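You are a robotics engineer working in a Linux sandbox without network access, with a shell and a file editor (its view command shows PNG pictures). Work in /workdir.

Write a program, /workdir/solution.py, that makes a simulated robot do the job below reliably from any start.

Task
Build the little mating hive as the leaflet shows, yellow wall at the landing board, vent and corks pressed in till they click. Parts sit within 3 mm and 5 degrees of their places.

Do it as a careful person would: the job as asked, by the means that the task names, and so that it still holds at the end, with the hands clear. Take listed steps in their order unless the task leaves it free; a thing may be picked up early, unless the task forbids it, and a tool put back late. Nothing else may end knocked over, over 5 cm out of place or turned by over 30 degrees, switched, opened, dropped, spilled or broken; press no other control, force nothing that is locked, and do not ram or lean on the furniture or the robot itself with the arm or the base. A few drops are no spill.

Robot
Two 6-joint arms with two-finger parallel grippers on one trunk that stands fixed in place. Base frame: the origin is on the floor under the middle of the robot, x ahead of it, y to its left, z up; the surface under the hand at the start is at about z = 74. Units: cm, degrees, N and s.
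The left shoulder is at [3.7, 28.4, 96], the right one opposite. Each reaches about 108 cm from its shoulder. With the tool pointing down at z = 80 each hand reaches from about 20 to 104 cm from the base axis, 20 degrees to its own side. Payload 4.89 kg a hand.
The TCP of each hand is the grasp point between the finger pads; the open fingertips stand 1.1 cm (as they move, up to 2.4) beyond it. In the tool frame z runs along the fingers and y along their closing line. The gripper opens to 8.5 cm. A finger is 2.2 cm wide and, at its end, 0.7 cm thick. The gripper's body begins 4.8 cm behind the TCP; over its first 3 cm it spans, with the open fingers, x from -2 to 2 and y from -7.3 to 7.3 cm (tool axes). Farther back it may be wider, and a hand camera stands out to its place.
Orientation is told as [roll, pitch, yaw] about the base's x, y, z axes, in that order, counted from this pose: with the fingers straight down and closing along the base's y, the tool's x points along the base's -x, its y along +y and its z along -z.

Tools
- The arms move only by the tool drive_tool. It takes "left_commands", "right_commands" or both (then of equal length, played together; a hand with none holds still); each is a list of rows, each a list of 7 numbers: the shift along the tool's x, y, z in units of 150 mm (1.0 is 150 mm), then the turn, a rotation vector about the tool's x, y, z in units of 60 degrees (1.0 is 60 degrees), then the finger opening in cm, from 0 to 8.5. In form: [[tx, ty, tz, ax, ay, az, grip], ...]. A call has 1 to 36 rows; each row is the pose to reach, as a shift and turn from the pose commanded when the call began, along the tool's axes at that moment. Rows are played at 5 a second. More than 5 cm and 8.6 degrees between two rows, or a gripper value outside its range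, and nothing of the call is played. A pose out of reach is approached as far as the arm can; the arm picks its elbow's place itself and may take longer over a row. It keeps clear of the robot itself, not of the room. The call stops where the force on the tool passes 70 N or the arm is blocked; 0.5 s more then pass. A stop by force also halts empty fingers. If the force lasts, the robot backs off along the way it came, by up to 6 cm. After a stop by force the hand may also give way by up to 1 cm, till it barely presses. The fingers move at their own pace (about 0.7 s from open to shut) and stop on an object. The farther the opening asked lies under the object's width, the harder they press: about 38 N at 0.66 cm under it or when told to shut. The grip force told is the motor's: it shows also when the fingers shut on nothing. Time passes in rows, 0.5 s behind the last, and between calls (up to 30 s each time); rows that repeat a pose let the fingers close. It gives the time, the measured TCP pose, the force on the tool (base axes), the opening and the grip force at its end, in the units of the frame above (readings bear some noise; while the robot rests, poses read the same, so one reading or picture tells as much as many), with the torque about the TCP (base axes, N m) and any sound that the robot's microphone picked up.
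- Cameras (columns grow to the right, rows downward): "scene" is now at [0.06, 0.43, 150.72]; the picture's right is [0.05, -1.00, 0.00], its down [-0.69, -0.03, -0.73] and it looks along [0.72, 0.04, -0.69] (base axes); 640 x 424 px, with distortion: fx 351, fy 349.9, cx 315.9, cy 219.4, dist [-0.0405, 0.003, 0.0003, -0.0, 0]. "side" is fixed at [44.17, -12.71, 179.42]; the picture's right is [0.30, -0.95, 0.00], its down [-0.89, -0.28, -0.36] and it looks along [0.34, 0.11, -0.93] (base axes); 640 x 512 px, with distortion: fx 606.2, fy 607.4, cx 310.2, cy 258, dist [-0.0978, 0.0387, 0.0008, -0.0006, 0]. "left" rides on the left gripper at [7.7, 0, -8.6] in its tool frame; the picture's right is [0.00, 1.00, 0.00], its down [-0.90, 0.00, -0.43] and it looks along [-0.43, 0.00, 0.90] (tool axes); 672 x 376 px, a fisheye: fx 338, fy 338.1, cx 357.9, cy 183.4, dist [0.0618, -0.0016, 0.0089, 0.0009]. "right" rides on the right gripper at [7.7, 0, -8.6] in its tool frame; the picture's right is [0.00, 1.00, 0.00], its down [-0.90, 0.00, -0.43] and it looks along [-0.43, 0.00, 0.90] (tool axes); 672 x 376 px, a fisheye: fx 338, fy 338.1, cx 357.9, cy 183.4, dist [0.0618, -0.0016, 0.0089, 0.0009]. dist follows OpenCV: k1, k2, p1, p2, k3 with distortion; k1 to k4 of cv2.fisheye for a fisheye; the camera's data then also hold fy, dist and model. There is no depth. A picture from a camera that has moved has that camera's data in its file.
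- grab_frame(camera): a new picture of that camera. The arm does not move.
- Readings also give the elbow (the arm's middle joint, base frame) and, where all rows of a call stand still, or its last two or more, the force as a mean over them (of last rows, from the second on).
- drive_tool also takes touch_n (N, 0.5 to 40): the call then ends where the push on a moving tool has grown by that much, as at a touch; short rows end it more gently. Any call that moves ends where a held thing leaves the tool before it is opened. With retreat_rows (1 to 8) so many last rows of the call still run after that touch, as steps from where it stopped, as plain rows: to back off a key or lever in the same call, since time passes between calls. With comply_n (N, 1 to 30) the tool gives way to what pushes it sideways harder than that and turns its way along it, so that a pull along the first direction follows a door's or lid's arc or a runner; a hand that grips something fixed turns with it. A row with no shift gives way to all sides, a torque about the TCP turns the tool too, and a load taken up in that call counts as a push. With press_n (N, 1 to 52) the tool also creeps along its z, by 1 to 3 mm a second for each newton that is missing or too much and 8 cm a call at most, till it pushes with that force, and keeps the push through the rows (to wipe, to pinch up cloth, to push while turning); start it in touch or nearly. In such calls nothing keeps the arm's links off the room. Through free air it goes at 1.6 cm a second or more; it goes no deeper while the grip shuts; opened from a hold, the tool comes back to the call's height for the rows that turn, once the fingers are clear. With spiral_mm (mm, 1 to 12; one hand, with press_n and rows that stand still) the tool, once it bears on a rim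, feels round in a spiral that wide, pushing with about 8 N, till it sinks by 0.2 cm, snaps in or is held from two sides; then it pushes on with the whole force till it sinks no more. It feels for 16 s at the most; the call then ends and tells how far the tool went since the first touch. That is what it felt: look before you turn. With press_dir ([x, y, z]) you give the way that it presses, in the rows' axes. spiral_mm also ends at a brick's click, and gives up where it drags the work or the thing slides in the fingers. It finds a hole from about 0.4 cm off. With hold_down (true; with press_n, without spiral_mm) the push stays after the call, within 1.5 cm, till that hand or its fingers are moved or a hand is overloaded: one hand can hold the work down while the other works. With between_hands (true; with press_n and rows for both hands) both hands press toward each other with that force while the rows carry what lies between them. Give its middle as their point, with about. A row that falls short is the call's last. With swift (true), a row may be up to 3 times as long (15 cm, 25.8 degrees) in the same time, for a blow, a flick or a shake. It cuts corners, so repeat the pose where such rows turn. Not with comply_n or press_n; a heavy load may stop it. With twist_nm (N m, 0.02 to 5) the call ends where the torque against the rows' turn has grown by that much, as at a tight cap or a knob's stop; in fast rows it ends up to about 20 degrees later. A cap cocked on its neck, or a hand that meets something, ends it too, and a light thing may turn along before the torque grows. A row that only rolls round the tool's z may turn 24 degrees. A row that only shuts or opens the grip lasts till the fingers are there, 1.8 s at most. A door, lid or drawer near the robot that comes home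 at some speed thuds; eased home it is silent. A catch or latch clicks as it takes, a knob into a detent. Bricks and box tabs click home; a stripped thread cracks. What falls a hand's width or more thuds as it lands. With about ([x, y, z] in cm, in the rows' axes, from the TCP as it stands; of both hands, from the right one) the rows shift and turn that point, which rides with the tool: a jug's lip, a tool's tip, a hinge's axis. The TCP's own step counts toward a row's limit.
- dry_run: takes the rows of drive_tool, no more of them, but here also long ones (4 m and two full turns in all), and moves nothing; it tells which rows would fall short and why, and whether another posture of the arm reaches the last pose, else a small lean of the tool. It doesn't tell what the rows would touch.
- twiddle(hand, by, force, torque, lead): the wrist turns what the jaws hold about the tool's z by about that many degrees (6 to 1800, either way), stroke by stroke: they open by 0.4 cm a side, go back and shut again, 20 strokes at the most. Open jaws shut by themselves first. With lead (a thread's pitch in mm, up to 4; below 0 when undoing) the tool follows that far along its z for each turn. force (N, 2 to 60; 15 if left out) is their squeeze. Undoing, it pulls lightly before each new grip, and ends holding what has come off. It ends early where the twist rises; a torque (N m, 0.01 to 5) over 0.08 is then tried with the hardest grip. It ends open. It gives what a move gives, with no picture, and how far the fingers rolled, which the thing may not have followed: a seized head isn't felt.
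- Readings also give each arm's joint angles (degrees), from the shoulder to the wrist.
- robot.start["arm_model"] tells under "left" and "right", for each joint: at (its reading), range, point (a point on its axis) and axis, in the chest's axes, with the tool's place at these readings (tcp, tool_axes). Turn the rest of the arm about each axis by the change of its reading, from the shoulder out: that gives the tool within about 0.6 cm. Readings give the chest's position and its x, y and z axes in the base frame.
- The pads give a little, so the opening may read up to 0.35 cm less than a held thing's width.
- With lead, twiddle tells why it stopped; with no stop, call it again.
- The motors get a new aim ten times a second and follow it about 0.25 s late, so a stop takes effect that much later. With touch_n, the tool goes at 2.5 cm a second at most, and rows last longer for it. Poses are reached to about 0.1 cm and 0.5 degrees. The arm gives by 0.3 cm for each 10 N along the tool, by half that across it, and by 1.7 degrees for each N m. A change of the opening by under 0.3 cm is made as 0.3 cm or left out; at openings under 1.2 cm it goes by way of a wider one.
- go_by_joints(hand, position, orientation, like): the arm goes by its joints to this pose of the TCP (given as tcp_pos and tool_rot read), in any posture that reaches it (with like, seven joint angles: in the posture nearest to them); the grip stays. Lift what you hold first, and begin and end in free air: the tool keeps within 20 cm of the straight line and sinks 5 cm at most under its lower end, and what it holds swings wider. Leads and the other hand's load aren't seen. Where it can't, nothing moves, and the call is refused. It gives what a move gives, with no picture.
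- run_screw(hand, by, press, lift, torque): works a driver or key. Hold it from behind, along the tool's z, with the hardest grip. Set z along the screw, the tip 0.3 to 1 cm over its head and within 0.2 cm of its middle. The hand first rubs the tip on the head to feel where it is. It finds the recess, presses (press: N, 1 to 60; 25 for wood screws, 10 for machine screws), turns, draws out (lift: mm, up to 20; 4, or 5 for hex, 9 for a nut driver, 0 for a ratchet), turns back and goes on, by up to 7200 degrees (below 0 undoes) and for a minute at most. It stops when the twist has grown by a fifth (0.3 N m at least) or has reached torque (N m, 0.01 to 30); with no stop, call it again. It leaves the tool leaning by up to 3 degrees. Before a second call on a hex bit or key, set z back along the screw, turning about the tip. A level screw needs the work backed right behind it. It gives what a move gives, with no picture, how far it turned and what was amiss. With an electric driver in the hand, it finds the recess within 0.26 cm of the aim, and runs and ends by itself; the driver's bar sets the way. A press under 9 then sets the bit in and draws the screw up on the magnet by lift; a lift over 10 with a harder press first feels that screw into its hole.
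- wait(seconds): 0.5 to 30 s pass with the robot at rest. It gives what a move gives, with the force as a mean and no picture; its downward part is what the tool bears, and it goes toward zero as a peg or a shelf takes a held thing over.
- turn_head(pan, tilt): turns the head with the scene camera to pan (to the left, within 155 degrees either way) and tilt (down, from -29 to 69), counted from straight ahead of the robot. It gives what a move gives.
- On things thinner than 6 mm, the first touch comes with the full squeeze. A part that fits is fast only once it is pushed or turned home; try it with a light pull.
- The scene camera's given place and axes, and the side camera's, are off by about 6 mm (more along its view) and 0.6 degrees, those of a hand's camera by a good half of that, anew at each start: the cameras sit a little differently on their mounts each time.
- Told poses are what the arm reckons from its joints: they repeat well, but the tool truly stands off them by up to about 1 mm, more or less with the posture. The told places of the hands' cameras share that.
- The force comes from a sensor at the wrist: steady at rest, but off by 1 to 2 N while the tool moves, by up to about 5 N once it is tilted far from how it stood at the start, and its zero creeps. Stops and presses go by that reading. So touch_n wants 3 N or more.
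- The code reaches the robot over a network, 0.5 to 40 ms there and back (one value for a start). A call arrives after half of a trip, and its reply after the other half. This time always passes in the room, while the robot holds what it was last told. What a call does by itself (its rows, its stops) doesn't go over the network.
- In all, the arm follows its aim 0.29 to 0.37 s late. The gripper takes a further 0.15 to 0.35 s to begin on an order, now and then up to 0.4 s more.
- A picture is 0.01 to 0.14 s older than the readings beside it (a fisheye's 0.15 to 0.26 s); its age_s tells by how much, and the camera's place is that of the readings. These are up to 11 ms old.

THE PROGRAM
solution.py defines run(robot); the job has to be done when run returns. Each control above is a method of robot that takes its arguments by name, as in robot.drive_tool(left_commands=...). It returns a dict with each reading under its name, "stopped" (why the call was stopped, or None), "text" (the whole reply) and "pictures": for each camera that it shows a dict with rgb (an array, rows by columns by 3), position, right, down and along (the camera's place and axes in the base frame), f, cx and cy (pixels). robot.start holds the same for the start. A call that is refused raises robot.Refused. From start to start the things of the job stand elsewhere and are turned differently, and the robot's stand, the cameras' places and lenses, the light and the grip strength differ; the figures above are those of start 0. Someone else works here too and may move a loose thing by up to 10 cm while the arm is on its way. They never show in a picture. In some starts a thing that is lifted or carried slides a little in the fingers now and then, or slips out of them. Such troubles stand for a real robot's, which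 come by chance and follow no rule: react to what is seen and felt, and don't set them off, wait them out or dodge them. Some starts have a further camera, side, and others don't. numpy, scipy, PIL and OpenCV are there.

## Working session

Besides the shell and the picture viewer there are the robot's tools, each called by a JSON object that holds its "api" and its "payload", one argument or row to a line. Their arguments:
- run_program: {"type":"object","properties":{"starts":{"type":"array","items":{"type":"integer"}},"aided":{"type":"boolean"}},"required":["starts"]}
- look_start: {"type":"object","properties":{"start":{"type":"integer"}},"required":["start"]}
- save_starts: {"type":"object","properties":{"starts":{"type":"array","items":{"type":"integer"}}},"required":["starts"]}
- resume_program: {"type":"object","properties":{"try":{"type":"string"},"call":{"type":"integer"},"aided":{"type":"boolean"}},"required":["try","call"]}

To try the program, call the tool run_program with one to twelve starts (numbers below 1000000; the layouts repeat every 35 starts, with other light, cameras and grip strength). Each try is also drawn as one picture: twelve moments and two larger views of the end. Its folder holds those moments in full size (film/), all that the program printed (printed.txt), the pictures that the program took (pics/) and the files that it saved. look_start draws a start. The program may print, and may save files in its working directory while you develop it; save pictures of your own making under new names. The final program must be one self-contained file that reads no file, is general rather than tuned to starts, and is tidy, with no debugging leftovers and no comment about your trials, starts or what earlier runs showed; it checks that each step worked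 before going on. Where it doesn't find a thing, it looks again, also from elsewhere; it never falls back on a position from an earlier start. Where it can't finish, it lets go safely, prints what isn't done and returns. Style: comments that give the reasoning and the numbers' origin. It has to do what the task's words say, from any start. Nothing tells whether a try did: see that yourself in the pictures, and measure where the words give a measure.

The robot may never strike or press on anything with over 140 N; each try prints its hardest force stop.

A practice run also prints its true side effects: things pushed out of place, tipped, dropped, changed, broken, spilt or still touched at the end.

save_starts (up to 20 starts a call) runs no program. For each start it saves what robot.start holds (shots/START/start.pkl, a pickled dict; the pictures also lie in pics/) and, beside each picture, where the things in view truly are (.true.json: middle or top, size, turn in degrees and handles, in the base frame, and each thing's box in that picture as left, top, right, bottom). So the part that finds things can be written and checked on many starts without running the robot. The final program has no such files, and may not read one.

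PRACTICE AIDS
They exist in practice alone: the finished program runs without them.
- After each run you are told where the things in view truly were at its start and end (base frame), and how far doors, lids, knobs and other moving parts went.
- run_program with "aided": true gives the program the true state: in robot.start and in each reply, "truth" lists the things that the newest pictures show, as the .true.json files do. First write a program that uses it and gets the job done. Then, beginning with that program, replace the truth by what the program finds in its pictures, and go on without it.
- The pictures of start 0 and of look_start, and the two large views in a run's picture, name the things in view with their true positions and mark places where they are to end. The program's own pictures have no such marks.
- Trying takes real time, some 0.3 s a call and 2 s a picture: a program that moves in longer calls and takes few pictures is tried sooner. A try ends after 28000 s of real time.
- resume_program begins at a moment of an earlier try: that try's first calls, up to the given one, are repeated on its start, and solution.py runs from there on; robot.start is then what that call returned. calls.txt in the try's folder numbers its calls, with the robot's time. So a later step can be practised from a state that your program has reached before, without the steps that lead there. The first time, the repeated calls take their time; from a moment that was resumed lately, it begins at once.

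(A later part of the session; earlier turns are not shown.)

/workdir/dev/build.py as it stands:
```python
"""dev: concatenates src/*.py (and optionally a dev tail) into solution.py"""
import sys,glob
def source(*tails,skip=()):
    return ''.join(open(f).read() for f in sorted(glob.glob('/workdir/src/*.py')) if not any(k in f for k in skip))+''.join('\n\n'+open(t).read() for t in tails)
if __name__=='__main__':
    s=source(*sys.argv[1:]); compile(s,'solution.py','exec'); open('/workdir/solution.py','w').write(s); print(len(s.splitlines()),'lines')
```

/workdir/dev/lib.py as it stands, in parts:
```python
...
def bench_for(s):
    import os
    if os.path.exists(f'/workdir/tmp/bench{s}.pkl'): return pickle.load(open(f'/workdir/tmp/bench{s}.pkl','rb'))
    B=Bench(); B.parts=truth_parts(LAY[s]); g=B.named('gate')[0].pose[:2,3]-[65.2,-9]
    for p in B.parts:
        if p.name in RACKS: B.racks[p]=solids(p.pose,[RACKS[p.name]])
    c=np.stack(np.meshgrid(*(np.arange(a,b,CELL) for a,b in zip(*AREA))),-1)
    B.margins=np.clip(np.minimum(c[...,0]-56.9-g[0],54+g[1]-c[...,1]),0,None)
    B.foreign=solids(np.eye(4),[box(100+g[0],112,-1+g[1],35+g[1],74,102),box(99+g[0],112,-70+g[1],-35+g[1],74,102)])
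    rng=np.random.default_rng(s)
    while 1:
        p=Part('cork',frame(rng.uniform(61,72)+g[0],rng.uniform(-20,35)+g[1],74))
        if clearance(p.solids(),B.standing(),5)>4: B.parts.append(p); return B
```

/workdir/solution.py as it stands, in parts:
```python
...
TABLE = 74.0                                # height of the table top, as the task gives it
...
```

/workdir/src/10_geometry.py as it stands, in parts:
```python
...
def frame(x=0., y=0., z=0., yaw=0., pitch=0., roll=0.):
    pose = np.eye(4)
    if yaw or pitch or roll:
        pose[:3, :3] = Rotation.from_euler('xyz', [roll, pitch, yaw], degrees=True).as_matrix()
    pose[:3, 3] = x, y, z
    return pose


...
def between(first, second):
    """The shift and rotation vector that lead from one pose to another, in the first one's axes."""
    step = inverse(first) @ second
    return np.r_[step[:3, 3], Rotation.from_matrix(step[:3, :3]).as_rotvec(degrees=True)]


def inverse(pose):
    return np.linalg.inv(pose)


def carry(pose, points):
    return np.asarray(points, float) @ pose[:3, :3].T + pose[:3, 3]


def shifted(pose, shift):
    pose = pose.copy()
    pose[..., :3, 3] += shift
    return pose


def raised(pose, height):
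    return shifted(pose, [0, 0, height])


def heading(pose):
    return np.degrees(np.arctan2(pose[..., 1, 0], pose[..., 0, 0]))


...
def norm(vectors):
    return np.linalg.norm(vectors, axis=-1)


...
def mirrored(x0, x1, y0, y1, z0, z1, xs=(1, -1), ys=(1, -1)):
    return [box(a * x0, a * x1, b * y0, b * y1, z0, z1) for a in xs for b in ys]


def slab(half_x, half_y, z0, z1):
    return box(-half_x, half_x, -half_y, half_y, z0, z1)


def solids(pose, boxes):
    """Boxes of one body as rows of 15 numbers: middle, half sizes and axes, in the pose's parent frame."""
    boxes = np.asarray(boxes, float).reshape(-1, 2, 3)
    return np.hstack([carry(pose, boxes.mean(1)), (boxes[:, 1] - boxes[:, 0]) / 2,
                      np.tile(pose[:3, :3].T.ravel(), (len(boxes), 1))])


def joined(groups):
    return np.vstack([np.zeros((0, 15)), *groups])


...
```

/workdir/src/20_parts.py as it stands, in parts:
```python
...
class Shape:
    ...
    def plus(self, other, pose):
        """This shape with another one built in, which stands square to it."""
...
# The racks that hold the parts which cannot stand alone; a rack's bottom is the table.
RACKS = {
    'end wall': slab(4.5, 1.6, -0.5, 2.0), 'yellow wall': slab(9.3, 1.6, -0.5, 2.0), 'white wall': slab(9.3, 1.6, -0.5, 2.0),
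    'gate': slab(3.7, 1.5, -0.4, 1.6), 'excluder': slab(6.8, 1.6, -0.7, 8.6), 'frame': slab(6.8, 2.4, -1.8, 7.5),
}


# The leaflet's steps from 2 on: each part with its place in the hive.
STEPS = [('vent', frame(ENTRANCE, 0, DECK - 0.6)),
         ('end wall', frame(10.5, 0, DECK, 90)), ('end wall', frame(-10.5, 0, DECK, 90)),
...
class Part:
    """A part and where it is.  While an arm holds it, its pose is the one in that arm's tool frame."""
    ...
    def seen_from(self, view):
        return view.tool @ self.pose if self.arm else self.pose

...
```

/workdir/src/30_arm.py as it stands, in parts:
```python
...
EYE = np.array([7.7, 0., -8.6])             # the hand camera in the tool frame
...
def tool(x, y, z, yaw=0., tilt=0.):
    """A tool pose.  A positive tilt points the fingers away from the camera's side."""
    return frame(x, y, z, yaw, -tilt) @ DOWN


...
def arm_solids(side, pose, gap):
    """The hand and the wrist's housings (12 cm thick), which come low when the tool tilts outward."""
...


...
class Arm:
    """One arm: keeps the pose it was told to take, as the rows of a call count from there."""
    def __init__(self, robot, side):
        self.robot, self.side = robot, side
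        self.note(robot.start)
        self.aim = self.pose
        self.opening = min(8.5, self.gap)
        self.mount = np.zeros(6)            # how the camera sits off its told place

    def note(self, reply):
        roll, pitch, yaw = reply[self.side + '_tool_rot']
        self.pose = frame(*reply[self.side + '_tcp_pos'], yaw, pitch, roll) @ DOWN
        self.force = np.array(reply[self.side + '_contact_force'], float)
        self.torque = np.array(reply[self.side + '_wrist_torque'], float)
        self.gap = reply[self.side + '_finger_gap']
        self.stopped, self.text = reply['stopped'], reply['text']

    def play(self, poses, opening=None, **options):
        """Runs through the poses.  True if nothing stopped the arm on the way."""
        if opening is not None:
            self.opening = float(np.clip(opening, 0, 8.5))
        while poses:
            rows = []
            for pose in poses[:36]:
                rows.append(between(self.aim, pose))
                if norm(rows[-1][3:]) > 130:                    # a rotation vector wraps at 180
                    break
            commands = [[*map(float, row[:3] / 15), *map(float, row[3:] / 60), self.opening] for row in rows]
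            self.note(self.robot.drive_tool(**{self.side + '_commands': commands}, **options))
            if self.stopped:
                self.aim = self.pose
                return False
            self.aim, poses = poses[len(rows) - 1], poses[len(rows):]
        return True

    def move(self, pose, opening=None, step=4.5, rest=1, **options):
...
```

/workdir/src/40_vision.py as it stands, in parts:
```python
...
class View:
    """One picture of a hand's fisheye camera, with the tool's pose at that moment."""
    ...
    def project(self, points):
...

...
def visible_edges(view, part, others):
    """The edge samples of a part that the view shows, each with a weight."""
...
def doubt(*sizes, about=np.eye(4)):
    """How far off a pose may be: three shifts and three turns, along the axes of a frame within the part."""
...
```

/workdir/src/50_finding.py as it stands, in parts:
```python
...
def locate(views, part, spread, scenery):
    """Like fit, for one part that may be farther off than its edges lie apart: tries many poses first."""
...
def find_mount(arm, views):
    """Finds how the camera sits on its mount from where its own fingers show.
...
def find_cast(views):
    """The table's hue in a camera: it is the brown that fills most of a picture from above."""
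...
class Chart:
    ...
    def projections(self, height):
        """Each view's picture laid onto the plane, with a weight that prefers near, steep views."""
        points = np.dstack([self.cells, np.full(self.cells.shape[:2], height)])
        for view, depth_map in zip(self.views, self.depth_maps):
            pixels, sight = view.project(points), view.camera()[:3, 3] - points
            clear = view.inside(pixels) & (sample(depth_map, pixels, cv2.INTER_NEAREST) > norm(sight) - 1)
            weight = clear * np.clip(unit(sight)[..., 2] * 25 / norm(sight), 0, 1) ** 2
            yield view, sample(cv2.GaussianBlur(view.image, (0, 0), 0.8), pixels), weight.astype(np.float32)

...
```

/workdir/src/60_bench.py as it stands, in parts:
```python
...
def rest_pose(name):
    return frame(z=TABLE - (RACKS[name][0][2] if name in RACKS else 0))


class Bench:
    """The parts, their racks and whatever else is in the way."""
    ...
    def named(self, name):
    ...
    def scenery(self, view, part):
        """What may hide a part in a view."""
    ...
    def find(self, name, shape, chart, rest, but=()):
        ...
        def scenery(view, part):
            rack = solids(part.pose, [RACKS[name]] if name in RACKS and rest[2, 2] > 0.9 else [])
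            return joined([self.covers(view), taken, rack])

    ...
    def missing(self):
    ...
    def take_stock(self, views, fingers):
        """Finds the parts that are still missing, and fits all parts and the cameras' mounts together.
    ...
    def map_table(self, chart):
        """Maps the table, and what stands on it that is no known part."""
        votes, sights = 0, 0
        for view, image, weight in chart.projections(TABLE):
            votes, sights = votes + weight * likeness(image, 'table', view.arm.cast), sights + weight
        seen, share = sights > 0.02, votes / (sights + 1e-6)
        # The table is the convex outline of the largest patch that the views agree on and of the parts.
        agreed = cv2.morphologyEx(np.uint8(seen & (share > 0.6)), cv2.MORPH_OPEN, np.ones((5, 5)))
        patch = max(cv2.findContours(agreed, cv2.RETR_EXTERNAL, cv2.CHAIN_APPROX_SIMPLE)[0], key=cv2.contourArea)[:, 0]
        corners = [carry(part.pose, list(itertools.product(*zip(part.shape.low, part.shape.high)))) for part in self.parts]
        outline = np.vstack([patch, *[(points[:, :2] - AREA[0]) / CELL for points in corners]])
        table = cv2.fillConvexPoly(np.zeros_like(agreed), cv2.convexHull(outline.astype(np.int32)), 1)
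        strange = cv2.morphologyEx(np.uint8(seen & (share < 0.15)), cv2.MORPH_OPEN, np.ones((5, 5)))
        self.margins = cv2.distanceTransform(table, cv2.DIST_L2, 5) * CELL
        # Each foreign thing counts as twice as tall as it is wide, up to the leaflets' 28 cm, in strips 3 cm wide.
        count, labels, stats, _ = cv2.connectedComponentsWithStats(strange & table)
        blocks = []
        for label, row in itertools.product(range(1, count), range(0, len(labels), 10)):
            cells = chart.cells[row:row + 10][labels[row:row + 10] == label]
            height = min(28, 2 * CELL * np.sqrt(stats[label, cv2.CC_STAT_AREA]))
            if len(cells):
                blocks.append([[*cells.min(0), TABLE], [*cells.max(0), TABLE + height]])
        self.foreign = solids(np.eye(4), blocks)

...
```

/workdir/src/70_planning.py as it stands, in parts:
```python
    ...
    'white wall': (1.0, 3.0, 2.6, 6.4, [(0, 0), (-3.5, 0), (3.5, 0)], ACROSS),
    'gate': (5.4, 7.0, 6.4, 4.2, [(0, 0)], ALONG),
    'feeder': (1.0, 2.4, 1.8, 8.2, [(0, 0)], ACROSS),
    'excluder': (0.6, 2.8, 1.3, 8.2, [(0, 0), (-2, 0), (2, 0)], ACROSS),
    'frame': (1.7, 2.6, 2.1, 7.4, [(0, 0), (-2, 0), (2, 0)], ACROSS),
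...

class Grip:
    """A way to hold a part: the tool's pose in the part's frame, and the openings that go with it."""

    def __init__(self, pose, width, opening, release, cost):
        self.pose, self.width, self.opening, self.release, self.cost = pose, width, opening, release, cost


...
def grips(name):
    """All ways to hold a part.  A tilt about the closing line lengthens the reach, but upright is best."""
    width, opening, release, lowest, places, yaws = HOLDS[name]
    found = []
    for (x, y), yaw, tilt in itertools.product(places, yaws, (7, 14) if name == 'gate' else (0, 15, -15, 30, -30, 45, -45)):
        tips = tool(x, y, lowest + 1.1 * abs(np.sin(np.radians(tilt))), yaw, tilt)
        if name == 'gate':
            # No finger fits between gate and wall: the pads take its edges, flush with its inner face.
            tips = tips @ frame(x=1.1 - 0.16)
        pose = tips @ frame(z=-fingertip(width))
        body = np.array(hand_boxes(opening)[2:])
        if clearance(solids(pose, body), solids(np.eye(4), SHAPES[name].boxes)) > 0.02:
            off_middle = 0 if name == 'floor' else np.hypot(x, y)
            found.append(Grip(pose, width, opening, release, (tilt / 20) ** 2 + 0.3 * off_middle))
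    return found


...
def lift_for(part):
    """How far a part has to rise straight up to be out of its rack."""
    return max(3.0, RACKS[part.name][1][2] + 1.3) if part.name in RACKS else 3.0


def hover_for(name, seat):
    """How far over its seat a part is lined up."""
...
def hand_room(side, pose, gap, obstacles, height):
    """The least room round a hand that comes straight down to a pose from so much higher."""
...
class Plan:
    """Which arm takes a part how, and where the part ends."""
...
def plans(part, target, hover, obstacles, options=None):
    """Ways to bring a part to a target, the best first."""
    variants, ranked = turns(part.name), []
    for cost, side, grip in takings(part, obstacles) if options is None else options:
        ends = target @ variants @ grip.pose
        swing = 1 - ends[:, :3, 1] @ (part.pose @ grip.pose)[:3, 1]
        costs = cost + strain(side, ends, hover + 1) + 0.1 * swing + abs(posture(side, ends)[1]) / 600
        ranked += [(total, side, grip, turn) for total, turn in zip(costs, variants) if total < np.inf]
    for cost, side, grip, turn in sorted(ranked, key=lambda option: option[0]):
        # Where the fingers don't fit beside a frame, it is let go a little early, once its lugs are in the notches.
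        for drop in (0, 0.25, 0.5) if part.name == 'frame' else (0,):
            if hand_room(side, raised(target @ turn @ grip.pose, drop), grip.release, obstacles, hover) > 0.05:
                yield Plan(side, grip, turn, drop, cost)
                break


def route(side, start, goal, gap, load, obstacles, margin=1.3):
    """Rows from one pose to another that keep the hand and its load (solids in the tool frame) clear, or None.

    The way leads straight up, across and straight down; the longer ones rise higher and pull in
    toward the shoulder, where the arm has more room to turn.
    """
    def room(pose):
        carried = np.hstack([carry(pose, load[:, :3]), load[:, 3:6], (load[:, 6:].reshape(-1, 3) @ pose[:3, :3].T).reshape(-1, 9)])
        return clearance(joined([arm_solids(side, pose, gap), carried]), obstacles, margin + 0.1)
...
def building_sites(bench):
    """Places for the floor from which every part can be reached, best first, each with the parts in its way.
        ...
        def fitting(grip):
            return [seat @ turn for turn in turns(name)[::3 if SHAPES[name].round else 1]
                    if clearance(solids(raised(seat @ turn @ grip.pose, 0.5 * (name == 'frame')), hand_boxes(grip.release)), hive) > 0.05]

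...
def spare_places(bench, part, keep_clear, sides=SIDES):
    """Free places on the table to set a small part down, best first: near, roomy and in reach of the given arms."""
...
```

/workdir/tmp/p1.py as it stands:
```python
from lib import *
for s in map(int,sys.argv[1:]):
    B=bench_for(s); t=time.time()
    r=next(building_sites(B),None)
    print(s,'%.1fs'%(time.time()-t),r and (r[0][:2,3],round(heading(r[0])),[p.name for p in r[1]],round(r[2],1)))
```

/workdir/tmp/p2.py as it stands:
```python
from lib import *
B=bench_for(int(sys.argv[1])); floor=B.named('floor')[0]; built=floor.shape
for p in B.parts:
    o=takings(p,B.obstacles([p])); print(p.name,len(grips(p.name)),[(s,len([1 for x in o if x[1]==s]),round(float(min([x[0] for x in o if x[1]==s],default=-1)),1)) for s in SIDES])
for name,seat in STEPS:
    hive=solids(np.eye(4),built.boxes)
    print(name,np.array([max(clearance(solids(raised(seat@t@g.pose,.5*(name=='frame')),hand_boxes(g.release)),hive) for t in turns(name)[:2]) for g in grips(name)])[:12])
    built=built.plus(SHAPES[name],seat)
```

View /workdir/tmp/a.png

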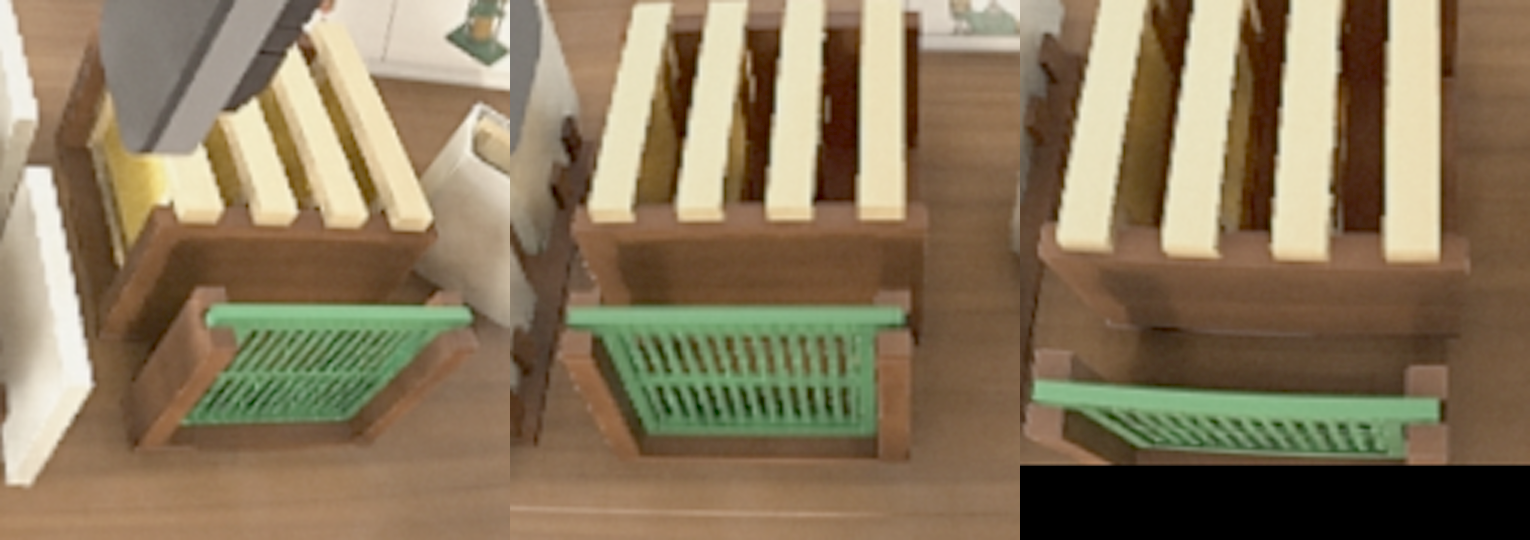

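```bash
cd /workdir && python3 - <<'E'
s=open('src/20_parts.py').read()
a=s.index("RACKS = {"); b=s.index("# The leaflet's steps")
s=s[:a]+'''RACKS = {
    'end wall': [slab(4.5, 1.6, -0.5, 2.0)], 'gate': [slab(3.7, 1.5, -0.4, 1.6)],
    'yellow wall': [slab(9.3, 1.6, -0.5, 2.0)], 'white wall': [slab(9.3, 1.6, -0.5, 2.0)],
    'excluder': [*mirrored(5.3, 6.6, -2.0, 2.0, -0.7, 8.6, ys=(1,)), slab(5.3, 2.0, -0.7, -0.1)],
    'frame': [*mirrored(5.3, 6.6, -1.8, 1.8, -1.8, 7.5, ys=(1,)), slab(5.3, 1.8, -1.8, -1.0)],
}

'''+s[b:]
open('src/20_parts.py','w').write(s)
s=open('src/60_bench.py').read()
s=s.replace("RACKS[name][0][2]","RACKS[name][0][0][2]").replace("[RACKS[name]]","RACKS[name]")
s=s.replace("np.uint8(seen & (share < 0.15)), cv2","np.uint8(seen & (share < 0.15)) & table, cv2").replace("(strange & table)","(strange)")
open('src/60_bench.py','w').write(s)
s=open('src/50_finding.py').read()
s=s.replace("> norm(sight) - 1)","> norm(sight) - 0.4)")
open('src/50_finding.py','w').write(s)
s=open('src/70_planning.py').read()
s=s.replace("RACKS[part.name][1][2]","RACKS[part.name][0][1][2]")
s=s.replace("'excluder': (0.6, 2.8, 1.3, 8.2,","'excluder': (0.6, 2.8, 1.3, 8.35,")
s=s.replace('''

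class Grip:''','''# Where the fingers have no room at the very end, a part that is guided by then is let go a little early.
DROPS = {'frame': (0, 0.25, 0.5), 'excluder': (0, 0.25, 0.5), 'gate': (0, 0.6, 1.2, 1.8)}


class Grip:''')
a=s.index("    for cost, side, grip, turn in sorted(ranked"); b=s.index("def route(")
s=s[:a]+'''    ranked.sort(key=lambda option: option[0])
    for batch in range(0, len(ranked), 60):
        found = []
        for cost, side, grip, turn in ranked[batch:batch + 60]:
            for drop in DROPS.get(part.name, (0,)):
                room = hand_room(side, raised(target @ turn @ grip.pose, drop), grip.release, obstacles, hover)
                if room > 0.06:
                    found.append(Plan(side, grip, turn, drop, cost + max(0, 0.5 - room)))
                    break
        yield from sorted(found, key=lambda plan: plan.cost)


'''+s[b:]
s=s.replace("0.5 * (name == 'frame')","max(DROPS.get(name, (0,)))").replace("hive) > 0.05]","hive) > 0.06]")
open('src/70_planning.py','w').write(s)
E
sed -i 's/solids(p.pose,\[RACKS\[p.name\]\])/solids(p.pose,RACKS[p.name])/' dev/lib.py
./py tmp/d2.py q 0 1 2 3 4 5 | cut -c1-30 & ./py tmp/d2.py q 6 7 8 9 10 11 | cut -c1-30; wait; ./py tmp/p1.py $(seq 0 17) > tmp/o1.txt & ./py tmp/p1.py $(seq 18 34) > tmp/o2.txt; wait; cat tmp/o1.txt tmp/o2.txt
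```

```text
0 32.0 missing [] bad [] 74 65
1 30.8 missing [] bad [] 78 75
2 33.7 missing [] bad [] 77 71
3 34.1 missing [] bad [] 77 70
4 31.7 missing [] bad [] 68 70
5 29.9 missing [] bad [] 74 70
6 35.4 missing [] bad [] 71 69
7 31.5 missing [] bad [] 70 67
8 34.7 missing [] bad [] 77 73
9 35.2 missing [] bad [] 79 74
10 32.1 missing [] bad [] 78 6
11 29.8 missing [] bad [] 76 6
0 4.7s None
1 5.3s None
2 4.3s None
3 4.5s None
4 4.4s None
5 5.3s None
6 5.6s None
7 5.3s None
8 4.4s None
9 4.0s None
10 3.7s None
11 4.6s None
12 4.5s None
13 6.4s None
14 4.3s None
15 4.2s None
16 3.7s None
17 5.0s None
18 5.2s None
19 6.2s None
20 4.8s None
21 4.3s None
22 3.7s None
23 6.2s None
24 4.5s None
25 5.0s None
26 4.5s None
27 5.2s None
28 4.7s None
29 4.0s None
30 5.3s None
31 4.6s None
32 5.1s None
33 4.6s None
34 5.1s None
```

```bash
cd /workdir && sed -i "s/.5\*(name=='frame')/max(DROPS.get(name,(0,)))/" tmp/p2.py && ./py tmp/p2.py 0 | cut -c1-110; grep -n "cost += \|easiest" src/70_planning.py
```

```text
roof 42 [('left', 27, 0.0), ('right', 0, -1.0)]
floor 52 [('left', 15, 0.0), ('right', 17, 0.0)]
crown board 42 [('left', 21, 0.0), ('right', 0, -1.0)]
feeder 14 [('left', 0, -1.0), ('right', 12, 0.0)]
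yellow wall 40 [('left', 2, 2.8), ('right', 7, 0.1)]
excluder 42 [('left', 2, 6.4), ('right', 42, 0.0)]
frame 42 [('left', 0, -1.0), ('right', 12, 0.3)]
frame 42 [('left', 0, -1.0), ('right', 13, 0.3)]
frame 42 [('left', 0, -1.0), ('right', 13, 0.3)]
frame 42 [('left', 0, -1.0), ('right', 13, 0.3)]
white wall 40 [('left', 0, -1.0), ('right', 4, 1.7)]
end wall 42 [('left', 6, 2.0), ('right', 11, 0.1)]
end wall 42 [('left', 0, -1.0), ('right', 6, 0.7)]
gate 4 [('left', 4, 0.1), ('right', 4, 0.1)]
vent 84 [('left', 78, 0.0), ('right', 63, 0.0)]
cork 84 [('left', 55, 0.0), ('right', 49, 0.0)]
cork 84 [('left', 75, 0.0), ('right', 30, 0.6)]
vent [ 0.05  0.35  0.48 -1.9   0.47 -1.9   0.35 -1.38 -1.3   0.48 -2.16  0.47]
end wall [ 2.55  0.97  0.97  0.01  0.01 -1.13 -1.13  2.55  0.97  0.97  0.01  0.01]
end wall [ 2.55  0.97  0.97  0.01  0.01 -1.13 -1.13  2.55  0.97  0.97  0.01  0.01]
white wall [ 3.    2.1   3.    0.08  0.9   0.16 -1.42  3.    2.1   3.    0.08  0.9 ]
yellow wall [ 3.    2.1   3.    0.08  0.9   0.16 -1.42  3.    2.1   3.    0.08  0.9 ]
gate [-0.63  0.03 -0.63  0.03]
feeder [ 0.45  0.45  0.45  0.32  0.32 -0.71 -0.71  0.45  0.45  0.45  0.32  0.32]
excluder [ 0.15  0.15  0.15  0.15  0.15 -0.14 -0.14  0.15  0.15  0.15  0.15  0.15]
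frame [0.1  0.1  0.1  0.1  0.1  0.02 0.02 0.1  0.1  0.1  0.1  0.1 ]
frame [0.17 0.22 0.22 0.23 0.23 0.02 0.02 0.17 0.22 0.22 0.23 0.23]
frame [0.17 0.22 0.22 0.23 0.23 0.18 0.18 0.17 0.22 0.22 0.23 0.23]
frame [0.17 0.22 0.22 0.23 0.23 0.18 0.18 0.17 0.22 0.22 0.23 0.23]
crown board [0.93 0.93 0.93 0.92 0.92 0.9  0.9  0.93 0.93 0.93 0.92 0.92]
cork [0.26 0.25 0.25 0.24 0.24 0.05 0.22 0.26 0.25 0.25 0.24 0.24]
cork [0.26 0.25 0.25 0.24 0.24 0.22 0.22 0.26 0.25 0.25 0.24 0.24]
roof [1.24 1.27 1.27 1.23 1.23 1.22 1.22 1.24 1.27 1.27 1.23 1.23]
195:    cost += 1.5 * in_way.sum(0)
197:    def easiest(options, targets, hover):
202:    cost += np.where(moved > 0, 1 + moved / 40 + easiest(takings(floor, bench.obstacles([floor])), [sites], 10), 0)
214:            best = np.min([np.full(len(sites), np.inf)] + [easiest([option], [sites @ end for end in fitting(option[2])], hover)
217:            cost += (np.minimum(best, 3) if name in MOVABLE else best) / len(bench.named(name))
231:        cost += 2 * strain(side, places @ tool(0, 0, part.shape.high[2] + 2), 6)
```

```bash
cd /workdir && sed -i "s/(7, 14) if name == 'gate'/(17,) if name == 'gate'/; s/'gate': (5.4, 7.0, 6.4, 4.2,/'gate': (5.4, 7.0, 6.2, 3.7,/; s/frame(x=1.1 - 0.16)/frame(x=1.1 - 0.13)/" src/70_planning.py && ./py tmp/p2.py 0 | grep gate;  ./py tmp/p1.py $(seq 0 17) > tmp/o1.txt & ./py tmp/p1.py $(seq 18 34) > tmp/o2.txt; wait; cat tmp/o1.txt tmp/o2.txt | sed 's/np.float64//; s/array//'
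```

```text
gate 2 [('left', 2, 0.7), ('right', 2, 0.7)]
gate [0.18 0.18]
0 4.8s (([71. ,  6.5]), 180, ['vent', 'cork'], (11.6))
1 5.2s (([71. ,  6.5]), 180, ['cork'], (9.9))
2 4.1s (([66., 11.]), -90, ['feeder', 'cork'], (12.8))
3 4.5s (([66., 11.]), -90, ['vent'], (8.8))
4 4.5s (([71., 20.]), 0, ['feeder', 'cork'], (16.9))
5 5.2s (([71. ,  6.5]), 180, ['vent', 'cork'], (11.6))
6 5.6s (([ 66., -19.]), -90, ['vent'], (12.4))
7 5.1s (([ 66., -28.]), -90, ['feeder'], (13.3))
8 4.3s (([71. ,  6.5]), 180, ['cork'], (12.7))
9 3.9s (([ 71., -25.]), -90, ['feeder'], (18.3))
10 3.9s (([75. ,  6.5]), 180, ['feeder', 'cork', 'cork'], (19.6))
11 4.7s (([71. ,  6.5]), 180, ['cork'], (10.1))
12 4.8s (([ 65., -28.]), -90, ['feeder'], (11.6))
13 6.4s (([ 65., -13.]), -90, ['feeder'], (11.7))
14 4.5s (([70. ,  6.5]), 180, ['vent', 'cork'], (11.2))
15 4.2s (([ 65., -19.]), -90, ['feeder'], (11.0))
16 3.7s (([ 70., -28.]), -90, ['feeder'], (19.6))
17 4.9s (([ 65., -19.]), -90, ['feeder'], (10.3))
18 5.0s (([ 65., -19.]), -90, ['feeder'], (10.5))
19 5.9s (([ 65. , -14.5]), -90, [], (10.4))
20 4.8s (([70., 11.]), 180, ['cork'], (11.3))
21 4.5s (([70., 11.]), 180, ['cork'], (11.3))
22 3.9s (([ 70., -28.]), -90, ['feeder'], (18.4))
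23 6.1s (([ 65., -13.]), -90, ['feeder'], (12.5))
24 4.5s (([71. ,  6.5]), 180, ['vent'], (9.5))
25 4.9s (([ 65., -19.]), -90, ['feeder', 'cork'], (11.9))
26 4.4s (([71., 14.]), 0, [], (9.6))
27 5.3s (([ 65. , -14.5]), -90, ['feeder'], (11.1))
28 4.8s (([ 65., -19.]), -90, ['feeder'], (10.1))
29 4.4s (([65., 11.]), -90, ['vent', 'cork'], (11.9))
30 5.2s (([ 65., -22.]), -90, [], (10.6))
31 4.6s (([ 65., -28.]), -90, ['feeder'], (11.4))
32 5.3s (([ 65. , -14.5]), -90, ['feeder'], (11.1))
33 4.6s (([ 65., -19.]), -90, [], (9.0))
34 4.7s (([65., 11.]), -90, ['cork'], (8.5))
```

```bash
cd /workdir && python3 - <<'E'
s=open('src/30_arm.py').read()
s=s.replace('''        self.mount = np.zeros(6)            # how the camera sits off its told place
''','''        self.mount = np.zeros(6)            # how the camera sits off its told place
        self.cast = None                    # the table's hue in this camera
''')
s=s.replace('''        self.force = np.array(reply[self.side + '_contact_force'], float)
''','''        self.force = np.array(reply.get(self.side + '_mean force', reply[self.side + '_contact_force']), float)
''')
s=s.replace('''            if self.stopped:
                self.aim = self.pose
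                return False
''','''            if self.stopped or 'press_n' in options:
                self.aim = self.pose
                return not self.stopped
''')
open('src/30_arm.py','w').write(s)
E
cat > src/80_job.py <<'E'


# ---------------------------------------------------------------- the job

class Trouble(Exception):
    """A step did not go as it should."""


# Where the hand cameras look from (x, y, tool yaw, tilt): first over the whole table from 42 cm up,
# then, if a part is still missing, from the sides into the gaps between the tall parts.
OUTLOOKS = {'left': [(56, 22, 0, 5), (70, 22, 0, 12), (70, 52, 0, 12), (56, 52, 0, 5)],
            'right': [(56, -8, 0, 5), (70, -8, 0, 12), (70, -38, 0, 12), (56, -38, 0, 5)]}
SIDE_LOOKS = {'left': [(80, 45, -70, 5), (78, 22, -50, 10), (78, 30, 50, 10)],
              'right': [(80, -42, 70, 5), (78, -20, 50, 10), (78, -30, -50, 10)]}
SEEN = 0.4                                  # a part counts as seen when so large a share of its edges is found
GUIDES = {'gate': ['yellow wall'], 'excluder': ['yellow wall', 'white wall'], 'frame': ['yellow wall', 'white wall']}


class Builder:
    def __init__(self, robot):
        self.robot = robot
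        self.arms = {side: Arm(robot, side) for side in SIDES}
        self.bench = Bench()
        self.hive = None

    # ------------------------------------------------------------ moving about

    def held(self, arm):
        return next((part for part in self.bench.parts if part.arm is arm), None)

    def way(self, arm, goal, gap):
        others = [arm_solids(other.side, other.aim, other.gap) for other in self.arms.values() if other is not arm]
        load = self.held(arm).solids() if self.held(arm) else joined([])
        return route(arm.side, arm.aim, goal, gap, load, joined([self.bench.obstacles(), *others]))

    def travel(self, arm, goal, opening=None):
        rows = self.way(arm, goal, max(arm.gap, opening or 0))
        if rows is None:
            raise Trouble('no free way for the %s arm' % arm.side)
        if not arm.play(rows + [goal], opening):
            raise Trouble('the %s arm was stopped: %s' % (arm.side, arm.stopped))

    def park(self, arm):
        if norm(between(arm.aim, PARKED[arm.side])) > 1:
            self.travel(arm, PARKED[arm.side])

    def use(self, side):
        """Gives the table to one arm."""
        self.park(self.arms['left' if side == 'right' else 'right'])
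        return self.arms[side]

    def rise(self, arm, height):
        if not arm.move(raised(arm.aim, height), step=2.0):
            raise Trouble('the %s arm was stopped: %s' % (arm.side, arm.stopped))

    # ------------------------------------------------------------ looking

    def look(self, arm):
        return View(arm, self.robot.grab_frame(camera=arm.side)['pictures'][arm.side])

    def look_from(self, outlooks):
        views = []
        for side, spots in outlooks.items():
            arm = self.use(side)
            for x, y, yaw, tilt in spots:
                self.travel(arm, tool(x, y, TABLE + 42, yaw, tilt) @ frame(*-EYE), 8.5)
                views.append(self.look(arm))
        return views

    def survey(self):
        views, fingers = self.look_from(OUTLOOKS), []
        for arm in self.arms.values():
            own = [view for view in views if view.arm is arm]
            arm.cast = find_cast(own)
            fingers.append(find_mount(arm, own))
        self.bench.take_stock(views, fingers)
        if self.bench.missing():
            self.bench.take_stock(views + self.look_from(SIDE_LOOKS), fingers)
        if self.bench.missing():
            raise Trouble('not found: ' + ', '.join(self.bench.missing()))
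        self.hive = self.bench.named('floor')[0]

    def sight(self, view, part, spread):
        """Corrects a part's pose by a picture.  If it doesn't show there, the pose stays as it was."""
        before = part.pose
        locate([view], part, spread, self.bench.scenery)
        TRACE('sight', self, view, part, before)
        if part.support < SEEN:
            part.pose = before
        return part.support >= SEEN

    def search(self, part):
        raise Trouble('lost the ' + part.name)

    # ------------------------------------------------------------ taking a part

    def plan(self, part, target, hover):
        """The best way to bring a part to a target for which there is also a free route, or None."""
        obstacles = self.bench.obstacles([part])
        for plan in itertools.islice(plans(part, target, hover, obstacles), 12):
            start = raised(part.pose @ plan.grip.pose, lift_for(part))
            goal = raised(target @ plan.turn @ plan.grip.pose, hover)
            if route(plan.side, start, goal, plan.grip.width, solids(inverse(plan.grip.pose), part.shape.boxes), obstacles):
                return plan
        return None

    def fetch(self, part, target, hover):
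        """Takes a part so that it can be brought to the target, and lifts it clear.  Gives the plan."""
        for _ in range(4):
            plan = self.plan(part, target, hover)
            if not plan:
                raise Trouble('no grip reaches both the %s and its place' % part.name)
            arm, grip, planned = self.use(plan.side), plan.grip, part.pose
            TRACE('plan', self, part, plan)
            self.travel(arm, raised(part.pose @ grip.pose, 5), grip.opening)
            if not self.sight(self.look(arm), part, doubt(0.6, 0.6, 0.1, 0.1, 0.1, 0.1 if part.shape.round else 3)):
                self.search(part)
                continue
            pose = part.pose @ grip.pose
            arm.move(raised(pose, 5), rest=0)
            if arm.move(pose, step=0.5, touch_n=4):
                arm.play([pose], 0)
                # The pads give by up to 0.35 cm.
                if -0.45 < arm.gap - grip.width < 0.25:
                    part.arm, part.pose = arm, inverse(grip.pose)
                    self.rise(arm, lift_for(part))
                    return plan
                arm.play([pose], grip.opening)
            arm.move(raised(pose, 5))
        raise Trouble('could not take the ' + part.name)

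    def check_hold(self, view, part):
        """Measures how the part lies between the pads: it can slide and turn only in their plane."""
        spread = doubt(0.6, 0.02, 0.6, 0.15, 4, 0.15, about=inverse(part.pose))
        return self.sight(view, part, spread)

    # ------------------------------------------------------------ setting a part down

    def lower(self, arm, goal, levels):
        """Goes straight down to the goal, slowly near the given heights over it.  Gives the height at which it touched."""
        rows, height = [], arm.aim[2, 3] - goal[2, 3]
        while height > -0.3:
            height -= 0.12 if any(-0.4 < height - level < 0.9 for level in levels) else 0.45
            rows.append(raised(goal, height))
        arm.play(rows, touch_n=3)
        arm.aim = raised(goal, arm.aim[2, 3] - goal[2, 3])
        return arm.pose[2, 3] - goal[2, 3]

    def let_go(self, arm, grip):
        part = self.held(arm)
        arm.play([arm.aim], grip.release)
        part.arm, part.pose = None, arm.pose @ part.pose
        self.rise(arm, 5)

    def set_down(self, part, place):
        """Moves a part to a free place on the table."""
        plan = self.fetch(part, place, 3.0)
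        arm, target = self.arms[plan.side], place @ plan.turn
        self.travel(arm, raised(target, 3.0) @ inverse(part.pose))
        self.check_hold(self.look(arm), part)
        goal = target @ inverse(part.pose)
        arm.move(raised(goal, 3.0), rest=0)
        self.lower(arm, goal, [0])
        self.let_go(arm, plan.grip)
        part.pose = frame(*part.pose[:2, 3], TABLE, heading(part.pose))
        if not self.sight(self.look(arm), part, STANDING):
            self.search(part)

    def set_aside(self, part, keep_clear, sides):
        for place in spare_places(self.bench, part, keep_clear, sides)[:40:4]:
            if self.plan(part, place, 3.0):
                return self.set_down(part, place)
        raise Trouble('no room to set the %s aside' % part.name)

    def site_floor(self):
        for site, in_way, _ in itertools.islice(building_sites(self.bench), 1):
            TRACE('site', self, site, in_way)
            for part in in_way:
                self.set_aside(part, solids(site, self.hive.shape.boxes), ['right'] if site[1, 3] < 0 and part.name == 'feeder' else SIDES)
            if not np.allclose(site, self.hive.pose):
                self.set_down(self.hive, site)
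            return
        raise Trouble('no place for the hive within reach')

    # ------------------------------------------------------------ building

    def seat_pose(self, view, name, seat):
        """Where the seat is now.  Notches and rails go with their walls, which have 1 mm of play lengthwise."""
        slides = []
        for guide in GUIDES.get(name, []):
            nominal = self.hive.pose @ dict(STEPS)[guide]
            wall = Part(guide, nominal)
            fit([view], {wall: doubt(0.1, 0.03, 0.02, 0.1, 0.05, 0.1)}, self.bench.scenery, reaches=(3, 2, 1.5))
            slides.append(between(nominal, wall.pose)[:2])
        if not slides:
            return self.hive.pose @ seat
        skew = np.degrees((slides[0][0] - slides[-1][0]) / 11.4)
        TRACE('slides', self, slides)
        return self.hive.pose @ shifted(seat, [*np.mean(slides, 0), 0]) @ frame(yaw=skew)

    def wiggle(self, arm, radius):
        """Rubs the part round on what it rests on, in a widening spiral, so that each end finds its slot."""
        centre = arm.aim
        angles = np.arange(16) * np.pi / 3
        rows = [shifted(centre, [r * np.cos(a), r * np.sin(a), 0]) for a, r in zip(angles, np.linspace(0.5, 1, 16) * radius)]
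        arm.play(rows + [centre] * 3)

    def build_in(self, part, seat):
        name, hover = part.name, hover_for(part.name, seat)
        standoff = frame(y=-0.7) if name == 'gate' else np.eye(4)
        plan = self.fetch(part, self.hive.pose @ standoff @ seat, hover)
        arm = self.arms[plan.side]
        levels = [entry - seat[2, 3] for entry in ENTRIES[name]] + [0]
        self.travel(arm, raised(self.hive.pose @ standoff @ seat @ plan.turn, hover) @ inverse(part.pose))
        for attempt in range(3):
            view = self.look(arm)
            self.check_hold(view, part)
            self.sight(view, self.hive, doubt(0.4, 0.4, 0.08, 0.1, 0.1, 1.5))
            goal = self.seat_pose(view, name, seat) @ plan.turn @ inverse(part.pose)
            arm.move(raised(goal, hover))
            free = arm.force
            if name in ('vent', 'cork'):
                height = self.lower(arm, goal, levels)
                TRACE('lowered', self, arm, height, free)
                down = arm.aim[:3, :3].T @ [0, 0, -1]
                arm.play([arm.aim] * 4, press_n=48, spiral_mm=3, press_dir=list(down))
                TRACE('text', self, arm)
                height = arm.pose[2, 3] - goal[2, 3]
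                TRACE('lowered', self, arm, height, free)
                break
            end = raised(goal, plan.drop + 0.3 if plan.drop else 0)
            for radius in (0.14, 0.2, 0.3, 0):
                height = self.lower(arm, end, [level - end[2, 3] + goal[2, 3] for level in levels]) + end[2, 3] - goal[2, 3]
                TRACE('lowered', self, arm, height, free)
                if height < plan.drop + 0.25 or not radius:
                    break
                self.wiggle(arm, radius)
                TRACE('wiggled', self, arm, arm.pose[2, 3] - goal[2, 3], free)
            if height < plan.drop + 0.25:
                break
            arm.move(raised(goal, hover), rest=2)
        else:
            raise Trouble('the %s does not go in' % name)
        self.let_go(arm, plan.grip)
        self.bench.parts.remove(part)
        self.hive.shape = self.hive.shape.plus(part.shape, seat)
        view = self.look(arm)
        self.sight(view, self.hive, doubt(0.4, 0.4, 0.08, 0.1, 0.1, 1.5))
        part.pose = self.hive.pose @ seat
        self.sight(view, part, doubt(0.3, 0.3, 0.3, 1, 1, 1))

    def build(self):
        self.survey()
        self.site_floor()
        for name, seat in STEPS:
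            parts = self.bench.named(name)
            target, hover = self.hive.pose @ seat, hover_for(name, seat)
            self.build_in(min(parts, key=lambda part: norm(part.pose[:3, 3] - target[:3, 3])), seat)
        for arm in self.arms.values():
            self.park(arm)


def run(robot):
    try:
        Builder(robot).build()
    except Trouble as trouble:
        print('Not done:', trouble)
E
cat > dev/trace.py <<'E'
import time as _time, pickle as _pickle, traceback as _tb
np.set_printoptions(suppress=True,linewidth=200,precision=2)
LOG=[]; _N=[0]; _T0=_time.time(); _CALLS=[0]
def _w(*a):
    with open('log.txt','a') as f: print('%3d'%_CALLS[0],*a,file=f)
def _p(T): return '(%.2f %.2f %.2f y%.1f)'%(*T[:3,3],heading(T))
def TRACE(kind,B,*a):
    if kind=='sight':
        view,part,before=a; _N[0]+=1
        _w('  sight#%d'%_N[0],part.name,'held' if part.arm else '','sup %.2f hits %d'%(part.support,part.hits),between(before,part.pose))
        im=cv2.resize(view.picture['rgb'][:,:,::-1],None,fx=2,fy=2,interpolation=cv2.INTER_CUBIC)
        e,w=visible_edges(view,part,B.bench.scenery(view,part))
        for u in view.project(carry(part.seen_from(view),e[:,0])) if len(e) else []:
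            cv2.circle(im,tuple(np.round(((u+.5)*2-.5)*8).astype(int)),7,(0,0,255),-1,cv2.LINE_AA,3)
        cv2.imwrite('s%03d.jpg'%_N[0],im[::-1,::-1])
    elif kind=='plan':
        part,plan=a; g=plan.grip.pose
        _w('PLAN',part.name,_p(part.pose),plan.side,'grip',g[:3,3],'tilt %.0f'%np.degrees(np.arcsin(g[2,0])),'drop',plan.drop,'cost %.1f'%plan.cost,'t=%.0f'%(_time.time()-_T0))
    elif kind=='site': _w('SITE',_p(a[0]),[p.name for p in a[1]],[x.mount for x in B.arms.values()])
    elif kind in('lowered','wiggled'):
        arm,h,free=a; _w('  ',kind,'h=%.2f'%h,'F',arm.force-free,'T',arm.torque,'gap',arm.gap,(arm.stopped or '')[:50])
    elif kind=='text': _w('  ',a[0].text[:400].replace('\n',' | '))
    else: _w('  ',kind,*a)
class _Robot:
    def __init__(s,r): s.r=r; s.start=r.start; s.Refused=r.Refused
    def __getattr__(s,k):
        def call(**kw):
            _CALLS[0]+=1; out=getattr(s.r,k)(**kw)
            with open('replies.txt','a') as f: print(_CALLS[0],k,{a:(len(b) if 'commands' in a else b) for a,b in kw.items()},out['text'].replace('\n',' | '),file=f)
            snd=[l for l in out['text'].split('\n') if any(w in l.lower() for w in('sound','click','thud','heard'))]
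            if snd: _w('   SOUND',[x[:160] for x in snd])
            if out.get('stopped') and 'touch' not in str(out['stopped']): _w('   STOP',out['stopped'])
            return out
        return call
_run=run
def run(robot):
    try: _run(_Robot(robot))
    except Exception: _w(_tb.format_exc()); print(_tb.format_exc()[-600:])
    _w('END t=%.0f'%(_time.time()-_T0))
E
./py dev/build.py dev/trace.py
```

```text
1391 lines
```

{"api": "run_program", "payload": {
  "starts": [3]
}}

```text
start 3: the program ran to its end; ended at 352 s after 136 calls; force stops 0; side effects: nuc end is still touched; picture: runs/010_start3/film.png
truly, at the start (base frame, cm): hive floor middle [86.3, 3.8, 80.9], turned -96.0 degrees; yellow front wall middle [84.2, -15.3, 79.3], turned 180.0 degrees; white long wall middle [84.2, -11.1, 79.3], turned -180.0 degrees; end wall middle [77.8, -19.9, 79.3], turned -90.0 degrees; end wall middle [90.6, -19.9, 79.3], turned -90.0 degrees; comb frame middle [87.0, -26.8, 80.0], turned -90.0 degrees; comb frame middle [87.0, -30.4, 80.0], turned -90.0 degrees; comb frame middle [87.0, -34.0, 80.0], turned -90.0 degrees; comb frame middle [87.0, -37.6, 80.0], turned -90.0 degrees; queen excluder middle [75.8, -32.2, 79.4], turned 0.0 degrees; feeder tub middle [85.5, -48.7, 78.7], turned 144.0 degrees; entrance gate middle [65.2, -9.0, 77.2], turned -90.0 degrees; crown board middle [85.8, 26.8, 75.1], turned -2.0 degrees; hive roof middle [83.2, 46.4, 76.9], turned -175.0 degrees; vent insert middle [65.5, 18.5, 75.0], turned -12.0 degrees; cork stopper middle [62.5, 34.8, 75.0], turned -60.0 degrees
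truly, at the end (base frame, cm): hive floor middle [64.6, 11.7, 80.9], turned -86.0 degrees; yellow front wall middle [84.2, -15.3, 79.3], turned 180.0 degrees; white long wall middle [84.2, -11.1, 79.3], turned -180.0 degrees; end wall middle [66.8, 1.3, 80.4], turned -85.0 degrees; end wall middle [65.4, 22.2, 93.2], turned -86.0 degrees; comb frame middle [87.0, -26.8, 80.0], turned -90.0 degrees; comb frame middle [87.0, -30.4, 80.0], turned -90.0 degrees; comb frame middle [87.0, -34.0, 80.0], turned -90.0 degrees; comb frame middle [87.0, -37.6, 80.0], turned -90.0 degrees; queen excluder middle [75.8, -32.2, 79.4], turned 0.0 degrees; feeder tub middle [85.5, -48.7, 78.7], turned 144.0 degrees; entrance gate middle [65.2, -9.0, 77.2], turned -90.0 degrees; crown board middle [85.8, 26.8, 75.1], turned -2.0 degrees; hive roof middle [83.2, 46.4, 76.9], turned -175.0 degrees; vent insert middle [65.8, 15.2, 76.0], turned -8.0 degrees; cork stopper middle [62.5, 34.8, 75.0], turned -60.0 degrees
Not done: the end wall does not go in
```

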